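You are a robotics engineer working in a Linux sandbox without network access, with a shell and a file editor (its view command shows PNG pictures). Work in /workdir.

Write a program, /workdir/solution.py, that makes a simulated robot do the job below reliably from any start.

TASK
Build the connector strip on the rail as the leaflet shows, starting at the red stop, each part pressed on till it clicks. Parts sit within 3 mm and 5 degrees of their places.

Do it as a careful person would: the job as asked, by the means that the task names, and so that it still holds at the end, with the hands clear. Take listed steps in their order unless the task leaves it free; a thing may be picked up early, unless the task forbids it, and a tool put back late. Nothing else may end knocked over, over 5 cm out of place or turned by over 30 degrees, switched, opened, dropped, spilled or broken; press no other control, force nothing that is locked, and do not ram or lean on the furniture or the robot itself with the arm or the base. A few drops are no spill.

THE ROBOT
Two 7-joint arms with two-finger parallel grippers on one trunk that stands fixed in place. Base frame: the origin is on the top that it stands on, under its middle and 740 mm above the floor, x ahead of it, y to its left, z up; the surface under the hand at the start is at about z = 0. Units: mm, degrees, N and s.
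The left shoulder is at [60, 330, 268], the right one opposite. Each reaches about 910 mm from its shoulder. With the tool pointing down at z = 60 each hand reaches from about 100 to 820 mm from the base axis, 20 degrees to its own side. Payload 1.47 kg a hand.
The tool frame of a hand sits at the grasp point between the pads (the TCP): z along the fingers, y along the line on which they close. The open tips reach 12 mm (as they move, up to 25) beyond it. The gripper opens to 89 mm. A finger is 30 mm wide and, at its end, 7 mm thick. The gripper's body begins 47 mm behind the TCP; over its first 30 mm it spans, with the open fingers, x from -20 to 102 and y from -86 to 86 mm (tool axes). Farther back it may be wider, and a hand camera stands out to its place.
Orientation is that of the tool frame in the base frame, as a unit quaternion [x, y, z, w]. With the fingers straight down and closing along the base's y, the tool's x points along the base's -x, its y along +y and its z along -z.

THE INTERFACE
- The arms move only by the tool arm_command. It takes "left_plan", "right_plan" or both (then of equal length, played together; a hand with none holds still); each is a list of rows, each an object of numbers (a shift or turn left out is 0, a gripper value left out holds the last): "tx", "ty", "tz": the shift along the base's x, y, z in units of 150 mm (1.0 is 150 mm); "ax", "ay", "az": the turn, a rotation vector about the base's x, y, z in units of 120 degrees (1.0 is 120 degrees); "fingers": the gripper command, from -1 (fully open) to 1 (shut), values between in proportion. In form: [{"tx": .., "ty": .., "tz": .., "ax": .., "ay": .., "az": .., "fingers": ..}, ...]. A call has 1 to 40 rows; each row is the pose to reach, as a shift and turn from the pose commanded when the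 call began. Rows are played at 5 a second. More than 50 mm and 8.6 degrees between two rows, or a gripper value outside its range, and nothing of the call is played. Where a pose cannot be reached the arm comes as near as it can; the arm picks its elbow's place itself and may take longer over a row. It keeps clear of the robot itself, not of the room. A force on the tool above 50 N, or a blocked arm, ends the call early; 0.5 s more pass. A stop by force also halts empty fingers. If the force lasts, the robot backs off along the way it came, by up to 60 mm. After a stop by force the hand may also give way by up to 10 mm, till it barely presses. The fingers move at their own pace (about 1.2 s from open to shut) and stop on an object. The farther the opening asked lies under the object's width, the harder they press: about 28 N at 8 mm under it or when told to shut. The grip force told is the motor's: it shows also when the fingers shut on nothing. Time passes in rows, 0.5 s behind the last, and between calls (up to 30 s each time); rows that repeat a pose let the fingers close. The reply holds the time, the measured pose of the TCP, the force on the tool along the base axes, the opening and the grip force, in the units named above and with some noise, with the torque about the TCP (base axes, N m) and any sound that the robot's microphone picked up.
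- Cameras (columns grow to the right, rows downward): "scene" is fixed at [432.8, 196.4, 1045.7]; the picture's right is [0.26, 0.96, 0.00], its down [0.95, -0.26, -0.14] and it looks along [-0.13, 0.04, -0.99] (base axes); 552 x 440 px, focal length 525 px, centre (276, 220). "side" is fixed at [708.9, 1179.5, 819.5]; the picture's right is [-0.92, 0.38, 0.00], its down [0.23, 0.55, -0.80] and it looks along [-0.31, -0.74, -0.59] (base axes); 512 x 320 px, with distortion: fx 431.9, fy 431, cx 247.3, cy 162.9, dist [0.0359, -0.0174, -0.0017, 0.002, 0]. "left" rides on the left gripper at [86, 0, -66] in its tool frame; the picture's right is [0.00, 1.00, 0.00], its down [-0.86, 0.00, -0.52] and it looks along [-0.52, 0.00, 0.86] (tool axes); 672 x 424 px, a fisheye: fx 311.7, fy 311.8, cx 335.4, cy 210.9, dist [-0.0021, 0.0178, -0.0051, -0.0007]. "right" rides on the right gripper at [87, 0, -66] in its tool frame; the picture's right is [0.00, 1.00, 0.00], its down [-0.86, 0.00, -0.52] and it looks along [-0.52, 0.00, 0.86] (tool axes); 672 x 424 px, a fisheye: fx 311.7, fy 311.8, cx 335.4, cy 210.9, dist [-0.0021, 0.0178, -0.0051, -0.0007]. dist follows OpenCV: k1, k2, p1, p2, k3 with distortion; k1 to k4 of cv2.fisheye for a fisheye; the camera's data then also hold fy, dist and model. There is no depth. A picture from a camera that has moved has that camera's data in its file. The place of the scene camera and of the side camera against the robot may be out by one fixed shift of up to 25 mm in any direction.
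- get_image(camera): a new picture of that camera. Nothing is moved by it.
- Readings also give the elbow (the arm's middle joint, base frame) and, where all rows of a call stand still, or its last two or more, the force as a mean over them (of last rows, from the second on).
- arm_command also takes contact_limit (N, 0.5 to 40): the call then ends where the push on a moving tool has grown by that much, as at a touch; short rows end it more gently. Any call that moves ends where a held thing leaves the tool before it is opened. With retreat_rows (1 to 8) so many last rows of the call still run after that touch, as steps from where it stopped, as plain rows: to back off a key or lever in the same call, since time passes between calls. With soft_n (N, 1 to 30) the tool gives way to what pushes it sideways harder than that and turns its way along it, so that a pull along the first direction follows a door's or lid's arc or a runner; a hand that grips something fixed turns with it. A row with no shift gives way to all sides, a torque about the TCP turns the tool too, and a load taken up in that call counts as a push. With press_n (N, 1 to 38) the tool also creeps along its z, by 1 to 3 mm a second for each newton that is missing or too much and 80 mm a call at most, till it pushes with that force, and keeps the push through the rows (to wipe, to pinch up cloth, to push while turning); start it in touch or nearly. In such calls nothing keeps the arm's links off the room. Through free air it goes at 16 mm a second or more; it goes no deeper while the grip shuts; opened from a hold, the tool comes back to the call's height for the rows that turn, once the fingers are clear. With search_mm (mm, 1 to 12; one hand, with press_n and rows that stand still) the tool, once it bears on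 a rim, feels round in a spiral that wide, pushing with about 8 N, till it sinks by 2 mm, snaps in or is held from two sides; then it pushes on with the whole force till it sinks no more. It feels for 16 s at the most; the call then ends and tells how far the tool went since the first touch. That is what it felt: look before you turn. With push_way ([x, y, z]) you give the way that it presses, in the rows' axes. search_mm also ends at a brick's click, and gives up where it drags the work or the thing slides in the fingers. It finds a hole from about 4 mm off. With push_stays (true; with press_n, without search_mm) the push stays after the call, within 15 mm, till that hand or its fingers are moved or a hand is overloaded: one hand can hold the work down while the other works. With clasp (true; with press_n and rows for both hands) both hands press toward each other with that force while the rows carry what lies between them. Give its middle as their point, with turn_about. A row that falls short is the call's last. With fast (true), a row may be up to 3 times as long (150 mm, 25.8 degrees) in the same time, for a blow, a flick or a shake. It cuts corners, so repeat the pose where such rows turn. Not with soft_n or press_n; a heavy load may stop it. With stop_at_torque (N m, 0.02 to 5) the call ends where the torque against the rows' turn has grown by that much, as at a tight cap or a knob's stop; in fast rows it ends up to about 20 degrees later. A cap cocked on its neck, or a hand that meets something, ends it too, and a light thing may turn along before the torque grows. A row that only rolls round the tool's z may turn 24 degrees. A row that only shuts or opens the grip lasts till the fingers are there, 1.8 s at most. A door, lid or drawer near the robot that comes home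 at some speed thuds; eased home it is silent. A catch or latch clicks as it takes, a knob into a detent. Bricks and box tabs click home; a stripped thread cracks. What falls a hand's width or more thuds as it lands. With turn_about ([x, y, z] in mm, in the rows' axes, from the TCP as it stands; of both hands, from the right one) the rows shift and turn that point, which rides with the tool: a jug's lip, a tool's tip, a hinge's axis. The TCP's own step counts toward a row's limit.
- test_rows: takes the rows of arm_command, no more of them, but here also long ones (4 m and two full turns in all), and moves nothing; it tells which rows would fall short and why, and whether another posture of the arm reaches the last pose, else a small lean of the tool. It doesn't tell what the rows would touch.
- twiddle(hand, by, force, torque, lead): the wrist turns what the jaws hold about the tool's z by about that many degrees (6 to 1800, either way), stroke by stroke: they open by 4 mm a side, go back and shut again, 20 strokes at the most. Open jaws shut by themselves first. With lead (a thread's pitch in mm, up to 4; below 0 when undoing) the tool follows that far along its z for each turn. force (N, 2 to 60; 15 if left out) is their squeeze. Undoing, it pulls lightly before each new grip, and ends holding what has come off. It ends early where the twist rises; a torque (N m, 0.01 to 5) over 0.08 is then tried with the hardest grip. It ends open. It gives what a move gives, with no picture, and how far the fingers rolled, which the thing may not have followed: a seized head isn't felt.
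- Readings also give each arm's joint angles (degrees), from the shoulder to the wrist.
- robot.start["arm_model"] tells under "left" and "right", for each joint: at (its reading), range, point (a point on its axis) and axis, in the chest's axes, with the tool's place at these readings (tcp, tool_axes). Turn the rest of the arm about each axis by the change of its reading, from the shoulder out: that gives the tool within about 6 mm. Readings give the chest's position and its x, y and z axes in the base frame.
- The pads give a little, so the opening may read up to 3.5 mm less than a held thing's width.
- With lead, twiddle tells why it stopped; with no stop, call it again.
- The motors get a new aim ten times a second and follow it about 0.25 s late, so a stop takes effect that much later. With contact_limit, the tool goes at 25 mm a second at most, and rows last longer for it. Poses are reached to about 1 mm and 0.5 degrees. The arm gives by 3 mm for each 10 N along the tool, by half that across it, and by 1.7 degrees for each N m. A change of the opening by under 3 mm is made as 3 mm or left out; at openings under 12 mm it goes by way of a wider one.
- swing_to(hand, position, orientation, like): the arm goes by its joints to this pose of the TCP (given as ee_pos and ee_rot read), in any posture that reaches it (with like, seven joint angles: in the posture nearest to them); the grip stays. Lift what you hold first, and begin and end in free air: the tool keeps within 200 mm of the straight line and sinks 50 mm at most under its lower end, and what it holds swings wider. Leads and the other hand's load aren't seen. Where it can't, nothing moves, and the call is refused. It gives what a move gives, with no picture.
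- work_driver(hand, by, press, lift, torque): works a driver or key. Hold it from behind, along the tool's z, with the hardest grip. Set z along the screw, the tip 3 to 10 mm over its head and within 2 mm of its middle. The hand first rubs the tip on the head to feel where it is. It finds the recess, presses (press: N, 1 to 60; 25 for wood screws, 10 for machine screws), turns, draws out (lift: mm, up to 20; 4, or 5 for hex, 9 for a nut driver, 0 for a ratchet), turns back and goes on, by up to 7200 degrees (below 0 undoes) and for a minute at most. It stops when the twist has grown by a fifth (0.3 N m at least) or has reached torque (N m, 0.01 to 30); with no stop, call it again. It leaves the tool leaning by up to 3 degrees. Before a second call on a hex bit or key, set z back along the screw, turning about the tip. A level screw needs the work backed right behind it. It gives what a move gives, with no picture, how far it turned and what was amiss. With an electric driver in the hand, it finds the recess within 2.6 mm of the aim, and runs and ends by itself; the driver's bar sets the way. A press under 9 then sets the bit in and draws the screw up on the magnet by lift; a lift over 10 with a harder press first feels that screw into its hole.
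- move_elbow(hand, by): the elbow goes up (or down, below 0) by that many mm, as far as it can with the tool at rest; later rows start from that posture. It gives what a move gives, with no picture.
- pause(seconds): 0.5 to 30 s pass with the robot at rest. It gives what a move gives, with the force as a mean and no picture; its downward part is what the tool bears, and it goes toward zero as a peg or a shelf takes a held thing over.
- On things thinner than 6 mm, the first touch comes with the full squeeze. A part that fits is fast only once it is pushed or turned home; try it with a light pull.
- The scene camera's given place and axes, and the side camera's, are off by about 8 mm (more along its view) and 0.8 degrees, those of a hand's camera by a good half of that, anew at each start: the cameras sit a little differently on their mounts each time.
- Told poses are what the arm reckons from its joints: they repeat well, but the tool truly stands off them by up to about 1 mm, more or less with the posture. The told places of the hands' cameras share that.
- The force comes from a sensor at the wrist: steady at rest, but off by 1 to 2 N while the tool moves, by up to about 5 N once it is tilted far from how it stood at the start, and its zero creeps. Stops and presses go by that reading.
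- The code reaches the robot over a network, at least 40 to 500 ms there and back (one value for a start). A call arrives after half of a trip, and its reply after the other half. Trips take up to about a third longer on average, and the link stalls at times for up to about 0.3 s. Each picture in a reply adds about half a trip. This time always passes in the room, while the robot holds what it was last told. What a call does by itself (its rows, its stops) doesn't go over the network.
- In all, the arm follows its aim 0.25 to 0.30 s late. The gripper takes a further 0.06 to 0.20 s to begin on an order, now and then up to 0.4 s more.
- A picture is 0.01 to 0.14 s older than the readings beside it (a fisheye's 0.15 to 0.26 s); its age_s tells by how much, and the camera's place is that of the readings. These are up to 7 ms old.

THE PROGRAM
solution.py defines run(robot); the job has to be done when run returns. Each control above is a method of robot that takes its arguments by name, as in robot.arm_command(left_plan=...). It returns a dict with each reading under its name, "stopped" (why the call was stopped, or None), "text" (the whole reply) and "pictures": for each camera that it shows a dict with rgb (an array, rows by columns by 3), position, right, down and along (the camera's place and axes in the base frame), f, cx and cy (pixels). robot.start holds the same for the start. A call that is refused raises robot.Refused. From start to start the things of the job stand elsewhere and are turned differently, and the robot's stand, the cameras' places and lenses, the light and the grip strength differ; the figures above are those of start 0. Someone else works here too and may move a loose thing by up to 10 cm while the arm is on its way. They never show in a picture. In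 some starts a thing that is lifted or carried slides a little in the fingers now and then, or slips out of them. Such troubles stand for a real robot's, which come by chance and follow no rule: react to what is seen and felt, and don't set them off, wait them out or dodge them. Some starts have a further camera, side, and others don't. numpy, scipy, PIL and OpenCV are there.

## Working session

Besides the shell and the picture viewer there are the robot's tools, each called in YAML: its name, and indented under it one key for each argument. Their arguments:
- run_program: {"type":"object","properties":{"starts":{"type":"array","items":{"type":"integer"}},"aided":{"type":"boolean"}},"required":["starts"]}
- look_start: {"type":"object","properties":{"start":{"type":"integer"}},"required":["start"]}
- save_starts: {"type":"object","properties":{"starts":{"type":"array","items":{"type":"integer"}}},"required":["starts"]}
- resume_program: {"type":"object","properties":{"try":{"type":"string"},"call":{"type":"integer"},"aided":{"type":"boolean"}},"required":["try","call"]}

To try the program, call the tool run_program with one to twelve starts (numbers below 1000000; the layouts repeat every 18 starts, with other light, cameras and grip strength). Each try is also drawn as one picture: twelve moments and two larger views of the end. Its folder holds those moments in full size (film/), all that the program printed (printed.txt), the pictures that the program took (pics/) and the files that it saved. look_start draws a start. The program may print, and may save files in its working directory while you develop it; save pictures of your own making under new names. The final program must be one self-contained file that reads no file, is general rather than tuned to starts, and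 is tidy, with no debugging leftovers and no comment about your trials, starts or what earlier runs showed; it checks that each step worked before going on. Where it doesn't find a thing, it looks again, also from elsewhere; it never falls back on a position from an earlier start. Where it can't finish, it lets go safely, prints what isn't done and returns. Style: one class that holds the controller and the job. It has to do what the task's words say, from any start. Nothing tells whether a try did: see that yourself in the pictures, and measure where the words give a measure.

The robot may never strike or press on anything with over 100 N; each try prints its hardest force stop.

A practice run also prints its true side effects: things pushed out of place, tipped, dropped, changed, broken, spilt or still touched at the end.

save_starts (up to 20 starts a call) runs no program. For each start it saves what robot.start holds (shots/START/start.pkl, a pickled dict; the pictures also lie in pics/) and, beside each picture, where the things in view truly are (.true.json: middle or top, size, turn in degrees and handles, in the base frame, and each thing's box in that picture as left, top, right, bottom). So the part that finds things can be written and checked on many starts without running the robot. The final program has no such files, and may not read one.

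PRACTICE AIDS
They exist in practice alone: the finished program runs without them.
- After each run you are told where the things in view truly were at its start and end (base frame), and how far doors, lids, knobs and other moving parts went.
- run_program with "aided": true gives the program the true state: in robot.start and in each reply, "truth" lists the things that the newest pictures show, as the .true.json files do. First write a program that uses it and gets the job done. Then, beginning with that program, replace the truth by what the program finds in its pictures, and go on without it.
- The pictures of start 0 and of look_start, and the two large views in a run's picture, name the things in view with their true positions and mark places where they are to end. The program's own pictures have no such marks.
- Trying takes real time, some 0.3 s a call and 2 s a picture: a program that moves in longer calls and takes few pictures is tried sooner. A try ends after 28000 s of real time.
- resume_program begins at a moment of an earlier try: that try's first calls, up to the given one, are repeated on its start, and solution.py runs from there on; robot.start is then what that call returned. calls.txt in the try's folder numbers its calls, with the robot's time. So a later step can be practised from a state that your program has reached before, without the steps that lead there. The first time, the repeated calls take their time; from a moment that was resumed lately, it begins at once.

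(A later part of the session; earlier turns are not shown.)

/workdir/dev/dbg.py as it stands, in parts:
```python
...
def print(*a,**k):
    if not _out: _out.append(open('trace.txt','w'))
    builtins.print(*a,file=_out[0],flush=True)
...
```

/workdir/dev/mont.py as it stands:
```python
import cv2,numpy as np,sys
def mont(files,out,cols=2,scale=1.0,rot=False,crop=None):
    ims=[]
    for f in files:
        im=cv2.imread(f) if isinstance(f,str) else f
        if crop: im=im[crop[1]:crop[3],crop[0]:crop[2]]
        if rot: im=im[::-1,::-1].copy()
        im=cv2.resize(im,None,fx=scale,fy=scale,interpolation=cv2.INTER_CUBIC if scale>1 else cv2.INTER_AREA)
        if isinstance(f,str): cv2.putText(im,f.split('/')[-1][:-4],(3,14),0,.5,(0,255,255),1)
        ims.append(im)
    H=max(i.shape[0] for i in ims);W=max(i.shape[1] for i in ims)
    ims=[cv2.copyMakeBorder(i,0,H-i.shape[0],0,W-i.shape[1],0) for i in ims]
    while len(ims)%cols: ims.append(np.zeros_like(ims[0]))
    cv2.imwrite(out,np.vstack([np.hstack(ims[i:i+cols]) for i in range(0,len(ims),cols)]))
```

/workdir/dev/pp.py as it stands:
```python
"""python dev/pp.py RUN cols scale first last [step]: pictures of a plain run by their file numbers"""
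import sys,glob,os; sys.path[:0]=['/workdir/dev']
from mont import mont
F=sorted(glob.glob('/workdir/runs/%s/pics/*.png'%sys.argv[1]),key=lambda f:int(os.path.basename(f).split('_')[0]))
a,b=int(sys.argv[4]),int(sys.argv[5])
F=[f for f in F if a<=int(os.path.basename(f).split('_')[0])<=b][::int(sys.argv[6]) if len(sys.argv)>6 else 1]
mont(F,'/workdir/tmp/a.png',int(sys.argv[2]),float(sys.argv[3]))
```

```bash
cd /workdir; cat src/50_handle.py
```

```text
    # Handling

    def covers_slot(self, view, part):
        """Whether a part is thought to stand in its slot, and the dark slot does not show."""
        along, length, width, *_ = SHAPES[part.kind].slot
        mouth = self.rail @ self.holder @ shift(along, 0, SLOT_MOUTH)
        return (np.linalg.norm(part.pose[:3, 3] - self.slot(part.kind)[:3, 3]) < 4
                and find_mark(view, mouth, slot_mark(length, width), 4) is None)

    def measure_loose(self, hand, part):
        """Measures a loose part from where the hand is, and returns the view."""
        view = self.sight(hand)
        screened = self.screened(view, part)
        pose, support = fit_resting([screened], part.kind, part.pose)
        if support < 0.5 and part.inspected and distance(middle_of(part), self.jigs()[:1]) < 70:
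            support, pose = self.agreement(screened, part.kind, part.pose)[1], part.pose
        if support < 0.5 and part.kind == "marker tag" and self.covers_slot(view, part):
            return view
        if support < 0.5:
            self.forget(part)
            self.notice(view)
            raise Setback("the part is not where it was")
        part.pose = pose
        return view

    def fit_held(self, hand, view, pose):
        """Fits the held part to a view as it can sink and turn between the pads."""
        tool = self.pose(hand)
        pose, support = fit([view], self.held.kind, tool @ pose, (0.5, 0.3, 4, 0.5, 5, 0.5), tool, 4)
        return np.linalg.inv(tool) @ pose, support

    def measure_held(self, hand, view):
        """Follows a part that hangs plumb by how it shows between the fingers; true if it has slid."""
        held, best = self.held, (0.0, None)
        spots = corners(SHAPES[held.kind].boxes[0])[0]
        before = project(view, carry(self.pose(hand) @ held.seen, spots))
        for drop in (0, 4, 8, 12):
            seen, support = self.fit_held(hand, view, shift(0, 0, drop) @ held.seen)
            slide = seen @ np.linalg.inv(held.seen)
            if (np.abs(project(view, carry(self.pose(hand) @ seen, spots)) - before).max() < 4
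                    or (carry(seen, spots) - carry(held.seen, spots))[:, 2].mean() < -0.5):
                support, slide = support + 0.12, None
            best = max(best, (support, slide), key=lambda result: result[0])
        support, slide = best
        if slide is None or support < max(0.5, 0.75 * held.support):
            return False
        held.seen, held.pose = slide @ held.seen, slide @ held.pose
        return True

    def is_clear(self, station, goal, things):
        """Whether the open hand keeps off some things on its way down to a pose."""
        poses = np.array([shift(station.away * share) @ goal for share in (0, 0.1, 0.25, 0.5, 1)])
        return not len(things) or self.hand_room(poses, station.grip.width + GAPE, things).min() > 0

    def pick(self, part, station):
        """Takes up a loose part with the station's grip; false if there is no way to it."""
        hand, grip = station.hand, station.grip
        self.use(hand)
        self.set_fingers(hand, grip.width + GAPE)
        if not self.travel(hand, station.joints):
            return False
        part.pose = station.place
        self.shunned[hand].append(as_rows(station.pose))  # unless the grip succeeds
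        self.notice(self.measure_loose(hand, part), part)
        if not self.is_clear(station, part.pose @ grip.tool, self.others(part)):
            raise Setback("something lies in the way of the fingers")
        if not self.move(hand, shift(0.5 * station.away) @ part.pose @ grip.tool):
            raise Setback("the hand cannot come down to the part")
        self.measure_loose(hand, part)
        goal = part.pose @ grip.tool
        self.settle(hand, shift(0.5 * station.away) @ goal, 0.7)
        if not self.move(hand, goal, 5, rest=1, contact_limit=6):
            part.inspected = False
            raise Setback("the fingers touched something on their way down")
        self.settle(hand, goal, 0.6)
        self.set_fingers(hand, 0)
        self.forget(part)
        if not -4.5 < self.opening(hand) - grip.width < 2:
            self.set_fingers(hand, max(grip.width, self.opening(hand)) + GAPE)
            raise Setback("the fingers missed the part")
        self.shunned[hand].pop()
        tool = self.pose(hand)
        pose = shift((goal[:3, 3] - tool[:3, 3]) @ tool[:3, :3] * (1, 0, 1)) @ np.linalg.inv(grip.tool)
        self.held = Record(kind=part.kind, width=grip.width, pose=pose, seen=None)
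        if min(pose[2, 2], tool[2, 2], key=abs) < -0.995:
            self.held.seen, self.held.support = self.fit_held(hand, self.sight(hand), pose)
        self.drive(hand, station.away, step=12)
        return True

    def let_go(self, hand, aside=np.zeros(3)):
        """Opens the fingers and lifts them clear, after a step aside if one is given."""
        width, self.held = self.held.width, None
        self.set_fingers(hand, width + GAPE)
        if aside.any():
            self.drive(hand, aside + UP * 2, step=2, rest=1)
        self.drive(hand, UP * HOVER, step=15)

    def tips(self, hand):
        """The pose of the held part."""
        return self.pose(hand) @ self.held.pose

    def holding_at(self, place):
        """The tool pose that has the held part at a pose."""
        return place @ np.linalg.inv(self.held.pose)

    def deliveries(self, hand, places, spare):
        """Stations for bringing the part, as it now lies in the fingers, to these poses."""
        grip = Record(tool=np.linalg.inv(self.held.pose), width=self.held.width, cost=0.0)
        things = np.vstack([self.jigs(), self.strip()])
        return [station for station in self.holds(hand, places, [grip], None, spare)
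                if self.hand_room(station.pose, grip.width - 3, things) > 0]

    def deliver(self, station):
        """Carries the held part over its next place and makes sure that it can go down there;
        returns the station at which the arm then is."""
        hand, place, spare = station.hand, station.place, station.spare
        stations, places = [station], [place, place @ turn("z", 180)][:1 + (place[2, 2] > 0.99)]
        for _ in range(5):
            station = self.visit(stations)
            view = station and self.sight(hand)
            if view is None or self.held.seen is not None and self.measure_held(hand, view):
                stations = self.deliveries(hand, places, spare)
                continue
            self.notice(view)
            others, outer = self.others(None), carry(place, EDGES[self.held.kind][0])
            goal = shift(UP * spare) @ self.holding_at(station.place)
            if not self.is_clear(station, goal, others) or (
                    len(others) and distance(outer, others).min() < 0):
                raise Setback("something lies at the part's next place")
            return station
        raise Setback("there is no way to the part's next place")

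    def set_down(self, hand, place):
        """Lowers the held part till it, or a finger, touches the bench."""
        if not self.move(hand, shift(UP * 25) @ self.holding_at(place), 20):
            self.shunned[hand].append(as_rows(self.holding_at(place)))
            raise Setback("the hand cannot come down to the place")
        free = self.force(hand)[2]
        if not self.move(hand, shift(UP * 4) @ self.holding_at(place), 5, rest=1, contact_limit=6):
            if self.tips(hand)[2, 3] > place[2, 3] + 20:
                raise Setback("the part touched something on its way down")
        for by in (3.5, 1.2, 1.2, 1.2, 1.2, 2, 2, 2):
            self.drive(hand, -UP * by, step=2, rest=1)
            if self.force(hand)[2] > free + 1.2:
                break

    def put(self, station):
        """Sets the held part down on the bench or lets it drop into the holder."""
        hand, place = station.hand, station.place
        if station.spare:
            self.enter_slot(hand, place, station.spare)
        else:
            self.set_down(hand, place)
        self.loose.append(loose_part(self.held.kind, place))
        self.let_go(hand)

    def enter_slot(self, hand, place, spare):
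        """Lowers the held part's pins into their slots, feeling round for them if need be;
        returns the force that reads while it hangs free."""
        self.move(hand, shift(UP * 24) @ self.holding_at(place), 15)
        self.sight(hand)
        rings = [(0, 0)] + [(radius, angle) for radius, count in ((1.2, 6), (2.3, 10))
                            for angle in np.linspace(0, 360, count, endpoint=False)]
        for radius, angle in rings:
            aim = self.holding_at(place @ turn("z", angle) @ shift(radius) @ turn("z", -angle))
            self.settle(hand, shift(UP * 14.5) @ aim, 0.3)
            free = self.force(hand)
            for _ in range(3):
                height = self.tips(hand)[2, 3] - place[2, 3]
                down = min(height - spare, 4.5 if height > 13 else 2.5)
                self.drive(hand, -UP * down, step=1.5, rest=1)
                if self.force(hand)[2] > free[2] + 4:
                    break
            if self.tips(hand)[2, 3] < place[2, 3] + 9:
                return free
            self.drive(hand, UP * 5, step=3)
        raise Setback("the pins did not find their slots")

    def enter_rail(self, hand, place):
        """Lowers the held part beside its neighbour till its feet straddle the rail, and
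        slides it up to the neighbour; returns the force that reads while it hangs free."""
        along, across = self.rail[:3, 0], self.rail[:3, 1]
        self.settle(hand, shift(UP * 63 + along * 3.5) @ self.holding_at(place), 0.8)
        if not self.drive(hand, UP * -51, step=5, contact_limit=7):
            raise Setback("the part touched something on its way down")
        aside = 0.0
        for _ in range(6):
            self.settle(hand, shift(UP * 10 + along * 3 + across * aside) @ self.holding_at(place), 0.3)
            self.act("pause", seconds=0.5)
            free = self.force(hand)
            self.drive(hand, UP * -7.5, step=1.5, rest=2)
            if self.tips(hand)[2, 3] < place[2, 3] + 5.5:
                break
            force, torque = self.force(hand) - free, np.array(self.now[hand + "_torque"]) * 1000
            lever = self.pose(hand)[2, 3] - self.tips(hand)[2, 3]
            aside += 1.1 * np.sign(torque @ along - lever * (force @ across))
            self.drive(hand, UP * 7.5, step=3)
        else:
            raise Setback("the feet did not go over the rail")
        for by in (1.8, 1, 1, 1, 1, 1):
            self.drive(hand, -along * by, step=1, rest=1)
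            if (self.force(hand) - free) @ along > 1.2:
                break
        return free + 1.5 * along

    def press(self, hand, free):
        """Presses down by steps, giving way to the side, till a click is heard; then eases off."""
        floor = self.pose(hand)[2, 3] - 12
        for _ in range(14):
            force = self.force(hand) - free
            if self.clicked or force[2] > HARDEST_PRESS - 2 or self.pose(hand)[2, 3] < floor:
                break
            rise = min(9.0, HARDEST_PRESS - force[2])
            if not self.drive(hand, np.r_[force[:2], -rise] / STIFFNESS, step=1, rest=2):
                break
        for _ in range(3):
            load = self.force(hand)[2] - free[2]
            if load < 3:
                break
            self.drive(hand, UP * load / STIFFNESS[2], step=4, rest=2)

    def press_on_top(self, step):
        """Presses with the shut fingers' tips on what stands in a step's seat; true if it clicks."""
        kind = STEPS[step][0]
        tools = [grip.tool for grip in seating_grips(kind)]
        for tool in tools:
            tool[2, 3] = SHAPES[kind].height + tip_reach(0) + 7
        goals, self.clicked = self.seat(step) @ tools, False
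        for hand in sorted(HANDS, key=lambda hand: hand != self.working):
            stations = self.stations(hand, goals, UP * HOVER, 0.0, self.obstacles(hand))
            if not stations:
                continue
            self.use(hand)
            self.set_fingers(hand, 0)
            station = self.visit(stations)
            if station is None:
                continue
            goal = goals[station.index]
            self.settle(hand, shift(UP * 40) @ goal, 0.6)
            if self.move(hand, goal, 5, rest=2, contact_limit=6):
                self.press(hand, self.force(hand))
            self.drive(hand, UP * HOVER, step=15)
            break
        return self.clicked

    def fasten(self, station):
        """Presses the held part home and lets go of it."""
        hand, place, kind = station.hand, self.seat(self.done), self.held.kind
        place = max((place, place @ turn("z", 180)), key=lambda pose: pose[:3, 0] @ station.place[:3, 0])
        plugged, self.clicked = place[2, 3] > RAIL[5], False
        try:
            for _ in range(1 if plugged else 2):
                if not self.clicked:
                    free = self.enter_slot(hand, place, 5) if plugged else self.enter_rail(hand, place)
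                    self.press(hand, free)
            self.let_go(hand, 3 * self.rail[:3, 0])
            if not (self.clicked or self.press_on_top(self.done)):
                self.loose.append(loose_part(kind, shift(UP) @ place, 0.5, 200.0))
                raise Setback("the part did not click")
        finally:
            self.done += self.clicked

    # Recovery

    def back_off(self, hand):
        """Lifts the hand out from between things, by the way that has the most room."""
        pose, opening, things = self.pose(hand), self.opening(hand), self.obstacles(hand, at_once=True)
        if pose[2, 3] > 150 and self.hand_room(pose, opening, things) > 20:
            return
        ways = HOVER * np.array([UP, 0.3 * UP - 0.75 * pose[:3, 2], -pose[:3, 2]])
        paths = np.array([[shift(way * share) @ pose for share in (0.3, 0.6, 1)] for way in ways])
        rooms = [min(10.0, self.hand_room(path, opening, things).min()) for path in paths]
        self.drive(hand, ways[np.argmax(rooms)], step=10, contact_limit=20)

    def set_aside(self, hand):
        """Lets go of the held part just over a clear spot of the bench: upright if it hangs so
        and can stand, else turned so that it comes to lie flat."""
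        held, rests = self.held, []
        balls = self.hand_balls(held.width + GAPE, held)
        for heading, tilt in [(0, 0), *itertools.product(range(0, 360, 45), (15, 30, 45, 58))]:
            tool = turn("z", heading) @ turn("x", 180 - tilt) @ turn("z", -heading)
            part = tool @ held.pose
            lowest = (carry(tool, balls[:, :3])[:, 2] - balls[:, 3]).min()
            rest = shift(-part[0, 3], -part[1, 3], 1 - lowest) @ part
            stands = rest[2, 2] > 0.998 and SHAPES[held.kind].slot is None
            fall = carry(rest, corners(SHAPES[held.kind].boxes))[..., 2].min()
            rests.append((6 * (1 - max(abs(rest[2, 1]), stands)) + fall / 4 + tilt / 30, rest))
        spot = self.tips(hand)[:3, 3]
        for _, rest in sorted(rests, key=lambda pair: pair[0])[:12]:
            places = [place.pose for place in self.free_places(None, rest, spot, 80)]
            stations = self.deliveries(hand, places, 0.0)
            for station in stations:
                station.cost += np.linalg.norm(station.place[:2, 3] - spot[:2]) / 150
            station = self.visit(stations)
            if station is not None:
                self.set_down(hand, station.place)
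                return self.let_go(hand)
        raise Setback("there is no way to put the part down")

    def rescue(self, part):
        """Takes a part in any way that it can be had and lays it on a clear spot; false if
        there is none."""
        picks = self.picks(part, handling_grips(part.kind) + rescue_grips(part.kind, part.pose))
        picks.sort(key=lambda pick: pick.cost + self.hand_cost(pick.hand, self.working))
        if not any(self.pick(part, pick) for pick in picks[:5]):
            return False
        self.recover()
        return True

    def press_again(self):
        """Presses on the parts, the last one first, till those that came off have clicked again."""
        for step in reversed(range(self.done)):
            self.popped -= self.popped and self.press_on_top(step)
        self.popped = 0

    def free_hand(self):
        """Gets the working hand clear and empty."""
        hand = self.working
        self.back_off(hand)
        if self.held is not None:
            self.set_aside(hand)
        self.set_fingers(hand, FULL_OPENING)

    def recover(self):
        """Frees the hand, and looks for the parts that are not accounted for."""
        self.free_hand()
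        spot = self.pose(self.working)[:3, 3] * (1, 1, 0)
        if self.wanted():
            self.survey(spot, [loose_part(kind, nest, 0.0, 200.0) for kind, nest in self.nests()
                               if np.linalg.norm(nest[:2, 3] - spot[:2]) < 70])

    # The job

    def carry_out(self, part, options):
        """Does the best of the planned transfers that the arm has a way to; false if there is none."""
        for option in options[:5]:
            if self.pick(part, option.pick):
                self.remember(option.put.target)
                finish = self.put if option.put.target.then else self.fasten
                finish(self.deliver(option.put))
                return True
        return False

    def step_of(self, kind):
        """The last step that takes a part of this kind."""
        return max(step for step, (other, _, _) in enumerate(STEPS) if other == kind)

    def shut_in(self, part):
        """Whether the strip will have grown so near a part that it can hardly be taken any more."""
        step, done = self.step_of(part.kind), self.done
        if step <= done or distance(middle_of(part), self.strip(done, step)) > 130:
            return False
        self.done = step
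        picks = self.picks(part, seating_grips(part.kind) + handling_grips(part.kind))
        self.done = done
        return len(picks) < 4

    def advance(self):
        """Brings a part one transfer nearer to its seat: one that the strip would shut in,
        else one for the next step."""
        for part in [part for part in self.loose if self.is_unsure(part)]:
            self.inspect(part, [part.kind])
            self.survey(middle_of(part) * (1, 1, 0))
        for part in self.loose:
            if not part.vetted:
                part.vetted = True
                if self.shut_in(part) and (self.carry_out(part, self.plan(part, self.step_of(part.kind)))
                                           or self.rescue(part)):
                    return
        kind, seat, parts = STEPS[self.done][0], self.seat(self.done), self.candidates()
        if not parts:
            raise Setback(f"no {kind} was found")
        for part in parts:
            off = np.abs(carry(np.linalg.inv(seat), part.pose[:3, 3]))
            if (off < (2.5, 2.5, 5)).all() and part.pose[2, 2] > 0.99 and self.press_on_top(self.done):
                self.done += 1
                return self.forget(part)
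        if any(self.carry_out(part, self.plan(part, self.done)) for part in parts):
            return
        in_the_way = [other for other in self.loose if other.kind != kind and any(
            np.linalg.norm(middle_of(other) - middle_of(part)) < 75 for part in parts)]
        if not any(self.rescue(part) for part in parts + in_the_way):
            parts[0].inspected, parts[0].mark = False, 0.5
            raise Setback(f"the {kind} cannot be reached")

    def prepare(self):
        """Finds the fixtures and the parts."""
        if self.leaflet is None:
            self.find_rail()
        middle = carry(self.rail, (80, 40, 0))
        hand = max(HANDS, key=lambda hand: len(self.viewpoints(hand, middle, (240,), (0, 25))))
        self.use(hand)
        views = self.find_holder(hand)
        self.loose.append(loose_part("partition plate", self.slot("partition plate")))
        for view in views:
            self.notice(view)
        self.survey(self.rail[:3, 3])

    def doubts(self):
        """The steps whose parts do not show in their places from above."""
        view, found = self.look_over(carry(self.rail, (0, 0, 50)), (230,), (0,)), []
        for step in range(self.done) if view else ():
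            form = SHAPES[STEPS[step][0]]
            x, y = form.boxes[form.boxes[:, 5].argmax(), [1, 3]] - 1
            points = carry(self.seat(step), patch(-x, x, -y, y, form.height + 0.5, 1))
            labels = labels_at(view, points[~blocked(view.pose[:3, 3], points, self.strip(), 0.4)])
            if np.isin(labels, own_colours(STEPS[step][0]) + [HIDDEN]).sum() < 0.15 * len(labels) - 5:
                found.append(step)
        return found

    def attempt(self, action):
        """Runs an action; if it goes wrong, is refused or cannot read a picture, it tells why."""
        try:
            action()
        except (Setback, self.robot.Refused, ValueError, cv2.error) as trouble:
            print(f"setback with {self.done} of {len(STEPS)} parts home: {trouble}")
            self.troubled = True

    def proceed(self):
        """Does what comes next; after a setback it first frees the hand and looks anew."""
        if self.holder is None:
            self.prepare()
        elif self.troubled:
            self.recover()
        self.troubled = False
        if self.popped:
            self.press_again()
        else:
            self.advance()

    def finish(self):
        """Leaves the hands empty and clear, and tells what is not done."""
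        missing = list(range(self.done, len(STEPS)))
        if self.working is not None:
            self.attempt(self.free_hand)
            self.attempt(lambda: missing.extend(self.doubts()))
            self.attempt(lambda: self.park(self.working))
        for step in sorted(missing):
            print(f"not done: step {step + 1}, the {STEPS[step][0]}")
        if not missing:
            print("the strip is built: every part has clicked home")

    def build(self):
        """Does the steps in their order, as long as it gets on."""
        attempts = 0
        while ((self.done < len(STEPS) or self.popped) and attempts < PATIENCE
               and self.now["time_s"] < TIME_LIMIT):
            step = self.done
            self.attempt(self.proceed)
            attempts = 0 if self.done > step else attempts + 1
            if attempts % 8 == 0:
                self.dismissed.clear()
                for failures in (self.refused, self.unreached, self.shunned):
                    failures.update((hand, []) for hand in HANDS)
        self.finish()


def run(robot):
    StripBuilder(robot).build()
```

```bash
cd /workdir; python - <<'E'
L=[l.split() for l in open('runs/034_start220/calls.txt')]
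print(''.join((f' [{l[0]}]' if int(l[0])%20==0 else '')+l[3][0] for l in L[1040:1260]))
import glob,os
F=sorted(glob.glob('runs/034_start220/pics/*.png'),key=lambda f:int(os.path.basename(f).split('_')[0]))
print(len(F)); print([os.path.basename(f)[:-4] for f in F[150:215]])
g=[int(l[0]) for l in L if l[3]=='get_image']
print([(i+1,c) for i,c in enumerate(g) if 1040<c<1260])
E
```

```text
ssspgspgsssssspgass [1060]spgsspgspgspgsspgspg [1080]sssspgssssspgssssspg [1100]sssssssspgsssssspgsp [1120]gspgspgspgspgsspgspg [1140]sspgspgssspgsssssssp [1160]gssssspgspgspgspgspg [1180]aaspgspgspgspgspgssp [1200]gspgsssspgspgsspgsss [1220]sspgssssssssspgsssss [1240]ssssspgsssssssspgsss [1260]s
879
['1041_right', '1044_right', '1057_right', '1064_right', '1071_right', '1074_right', '1077_right', '1080_right', '1083_right', '1088_right', '1093_right', '1097_right', '1101_right', '1104_right', '1109_left', '1112_left', '1121_right', '1127_right', '1131_right', '1134_right', '1137_right', '1141_right', '1144_right', '1150_right', '1157_right', '1165_right', '1175_right', '1183_right', '1186_right', '1189_right', '1192_right', '1195_right', '1198_right', '1202_right', '1205_right', '1209_right', '1212_right', '1218_left', '1227_left', '1234_left', '1237_left', '1240_left', '1243_left', '1246_left', '1251_left', '1254_left', '1257_left', '1260_left', '1263_left', '1267_left', '1270_left', '1277_left', '1280_left', '1284_left', '1291_left', '1302_left', '1314_left', '1324_left', '1331_left', '1340_right', '1344_right', '1347_right', '1350_right', '1354_right', '1362_left']
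[(161, 1045), (162, 1048), (163, 1056), (164, 1062), (165, 1066), (166, 1069), (167, 1072), (168, 1076), (169, 1079), (170, 1085), (171, 1092), (172, 1099), (173, 1109), (174, 1117), (175, 1120), (176, 1123), (177, 1126), (178, 1129), (179, 1132), (180, 1136), (181, 1139), (182, 1143), (183, 1146), (184, 1151), (185, 1160), (186, 1167), (187, 1170), (188, 1173), (189, 1176), (190, 1179), (191, 1184), (192, 1187), (193, 1190), (194, 1193), (195, 1196), (196, 1200), (197, 1203), (198, 1209), (199, 1212), (200, 1216), (201, 1223), (202, 1234), (203, 1246), (204, 1256)]
```

```bash
cd /workdir; python - <<'E'
L=[l.split() for l in open('runs/034_start220/calls.txt')]
print(''.join((f' [{l[0]}]' if int(l[0])%20==0 else '')+l[3][0] for l in L[880:1060]))
import glob,os
F=sorted(glob.glob('runs/034_start220/pics/*.png'),key=lambda f:int(os.path.basename(f).split('_')[0]))
g=[int(l[0]) for l in L if l[3]=='get_image']
F=F[4:] if '000_side' in ' '.join(F[:5]) else F[3:]
print([(os.path.basename(f)[:-4],c) for f,c in zip(F,g) if 900<c<1060])
E
```

```text
aaaaaaaaaaaaaasspga [900]pgaaasspgaaaaaaaassp [920]gapgaaasspgapgaaaaaa [940]aaaaspgapgaapgaspgap [960]gaaaaaaaaaaaaassspga [980]pgaaaaaassasspgssssp [1000]gssssspgspgspgspgspg [1020]ssspgssspgsspgsspgsp [1040]gssspgspgsssssspgass [1060]s
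[('963_right', 901), ('970_right', 908), ('982_right', 920), ('985_right', 923), ('992_right', 930), ('995_right', 933), ('1008_right', 946), ('1011_right', 949), ('1016_right', 953), ('1020_right', 957), ('1023_right', 960), ('1041_right', 978), ('1044_right', 981), ('1057_right', 994), ('1064_right', 1000), ('1071_right', 1007), ('1074_right', 1010), ('1077_right', 1013), ('1080_right', 1016), ('1083_right', 1019), ('1088_right', 1024), ('1093_right', 1029), ('1097_right', 1033), ('1101_right', 1037), ('1104_right', 1040), ('1109_left', 1045), ('1112_left', 1048), ('1121_right', 1056)]
```

```bash
cd /workdir; python dev/pp.py 034_start220 4 0.6 963 1077; cat src/40_grasp.py
```

```text
    # Choosing grips and places

    def holds(self, hand, poses, grips, without, spare=0.0, slanting=False):
        """Stations for every grip on a part at every pose, each marked with both. The hand
        comes from straight above or, slanting, along its fingers."""
        things, found = self.obstacles(hand, without), []
        for width in {grip.width for grip in grips} if poses else ():
            pairs = [(pose, grip) for pose in poses for grip in grips if grip.width == width]
            goals = np.array([shift(UP * spare) @ pose @ grip.tool for pose, grip in pairs])
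            away = (0.3 * UP - 0.75 * goals[:, :3, 2] if slanting else UP) * HOVER
            for station in self.stations(hand, goals, away, width + GAPE, things):
                station.place, station.grip = pairs[station.index]
                station.spare = spare
                station.cost += station.grip.cost + 0.5 * slanting
                found.append(station)
        return found

    def picks(self, part, grips):
        """All the ways in which a hand can take a part where it is."""
        found = []
        for hand, slanting in itertools.product(HANDS, (False, True)):
            left = [grip for grip in grips if not any(p.hand == hand and p.grip is grip for p in found)]
            found += self.holds(hand, [part.pose, part.pose @ turn("z", 180)], left, None, 0.0, slanting)
        return found

    def free_places(self, part, rest, near, count):
        """Poses for a part that rests in a given way at clear spots of the bench: those that
        have served before, then new ones, mostly near a given spot."""
        known = [place for way, place in self.good_places if way == round(rest[2, 2])][-8:]
        spots = near + self.random.normal(0, 190, (count * 15, 3))
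        places = known + [shift(x, y) @ turn("z", self.random.uniform(0, 360)) for x, y, _ in spots]
        spots = np.array(places)[:, :3, 3]
        left, right, front, back = BENCH
        local = carry(np.linalg.inv(self.rail), spots)[:, :2]
        clear = ((local > (left + 130, front + 100)) & (local < (right - 130, back))).all(1)
        things = self.obstacles(self.working, part)[2:]
        clear &= np.minimum(distance(spots + UP * 5, things), distance(spots + UP * 90, things)) > 58
        return [Record(level=place, pose=place @ rest)
                for place, free in zip(places, clear) if free][:count]

    def free_slots(self, part, any_that_fits):
        """Poses for a part that stands in the holder: in its own slot, or also in longer ones."""
        owners = PINNED[PINNED.index(part.kind):] if any_that_fits and part.kind in PINNED else [None]
        poses, others = [self.slot(part.kind, owner) for owner in owners], self.others(part)
        return [Record(level=None, pose=pose) for pose in poses
                if not len(others) or distance(carry(pose, EDGES[part.kind][0]), others).min() > 0]

    def remember(self, target):
        """Notes the places on a target's way to the seat, to be tried first next time."""
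        while target.then is not None:
            known = any(target.level is place for _, place in self.good_places)
            if target.level is not None and not known:
                self.good_places.append((round(target.pose[2, 2]), target.level))
            target = target.then

    def hand_cost(self, hand, before):
        return 1.5 * (hand != before) + 1.5 * (hand not in self.calibrations)

    def transfers(self, part, picks, targets, spare):
        """For each pick the best put with its hand and grip at one of the targets, cheapest
        first. A target is a pose with the cost of the rest of the way and the hand for it."""
        found = []
        for hand in HANDS:
            own = sorted((pick for pick in picks if pick.hand == hand), key=lambda pick: pick.cost)
            grips = [grip for grip in {id(pick.grip): pick.grip for pick in own}.values()
                     if any((target.pose @ grip.tool)[2, 2] < -0.2 for target in targets)][:14]
            puts = self.holds(hand, [target.pose for target in targets], grips, part, spare)
            for put in puts:
                put.target = next(target for target in targets if target.pose is put.place)
                put.cost += put.target.cost + self.hand_cost(put.target.hand or hand, hand)
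            for pick in own:
                options = [Record(pick=pick, put=put, cost=pick.cost + put.cost
                                  + 0.5 * np.abs(pick.joints - put.joints).max()
                                  + np.linalg.norm(pick.pose[:3, 3] - put.pose[:3, 3]) / 350)
                           for put in puts if put.grip is pick.grip]
                found += sorted(options, key=lambda option: option.cost)[:1]
        return sorted(found, key=lambda option: option.cost)

    def plan(self, part, step):
        """The ways to bring a part nearer to its seat, best first: straight there if it stands,
        else stood up on the bench or in the holder, else laid where that can be done."""
        kind, twin = part.kind, turn("z", 180)
        upright, handling = seating_grips(kind), handling_grips(kind)
        standing = [grip for grip in handling if grip.stands]
        seat = self.seat(step)
        near = (2 * seat[:3, 3] + part.pose[:3, 3]) / 3
        picks = self.picks(part, upright + handling)

        def from_here(targets, spare, grips):
            usable = [pick for pick in picks if any(pick.grip is grip for grip in grips)]
            options = self.transfers(part, usable, targets, spare)
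            return sorted(options, key=lambda option: option.cost
                          + self.hand_cost(option.pick.hand, self.working))

        def by_way_of(places, grips, targets, spare):
            """Those of the places from which a target can be reached, as targets themselves."""
            poses = [place.pose for place in places]
            onward = [pick for hand in HANDS for pick in self.holds(hand, poses, grips, part)]
            useful = []
            for option in self.transfers(part, onward, targets, spare):
                place = next(place for place in places if place.pose is option.pick.place)
                if not hasattr(place, "then"):
                    place.cost, place.hand, place.then = option.cost, option.pick.hand, option.put.target
                    useful.append(place)
            return useful[:20]

        home = [Record(pose=seat, cost=0.0, hand=None, then=None)]
        options = from_here(home, 0.0, upright) if step == self.done else []
        spare = SHORT_OF_SLOT if SHAPES[kind].slot else 0.0
        for count in (25, 70, 200) if picks else ():
            if options:
                break
            places = (self.free_slots(part, count > 25) if spare
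                      else self.free_places(part, np.eye(4), near, count))
            stands = by_way_of(places, upright, home, 0.0)
            stands += [Record(**{**vars(stand), "pose": stand.pose @ twin}) for stand in stands]
            options = from_here(stands, spare, handling + upright)
            if not options and stands:
                places = self.free_places(part, resting_poses(kind)[0], near, 2 * count)
                options = from_here(by_way_of(places, standing, stands, spare), 0.0, handling)
        return options
```

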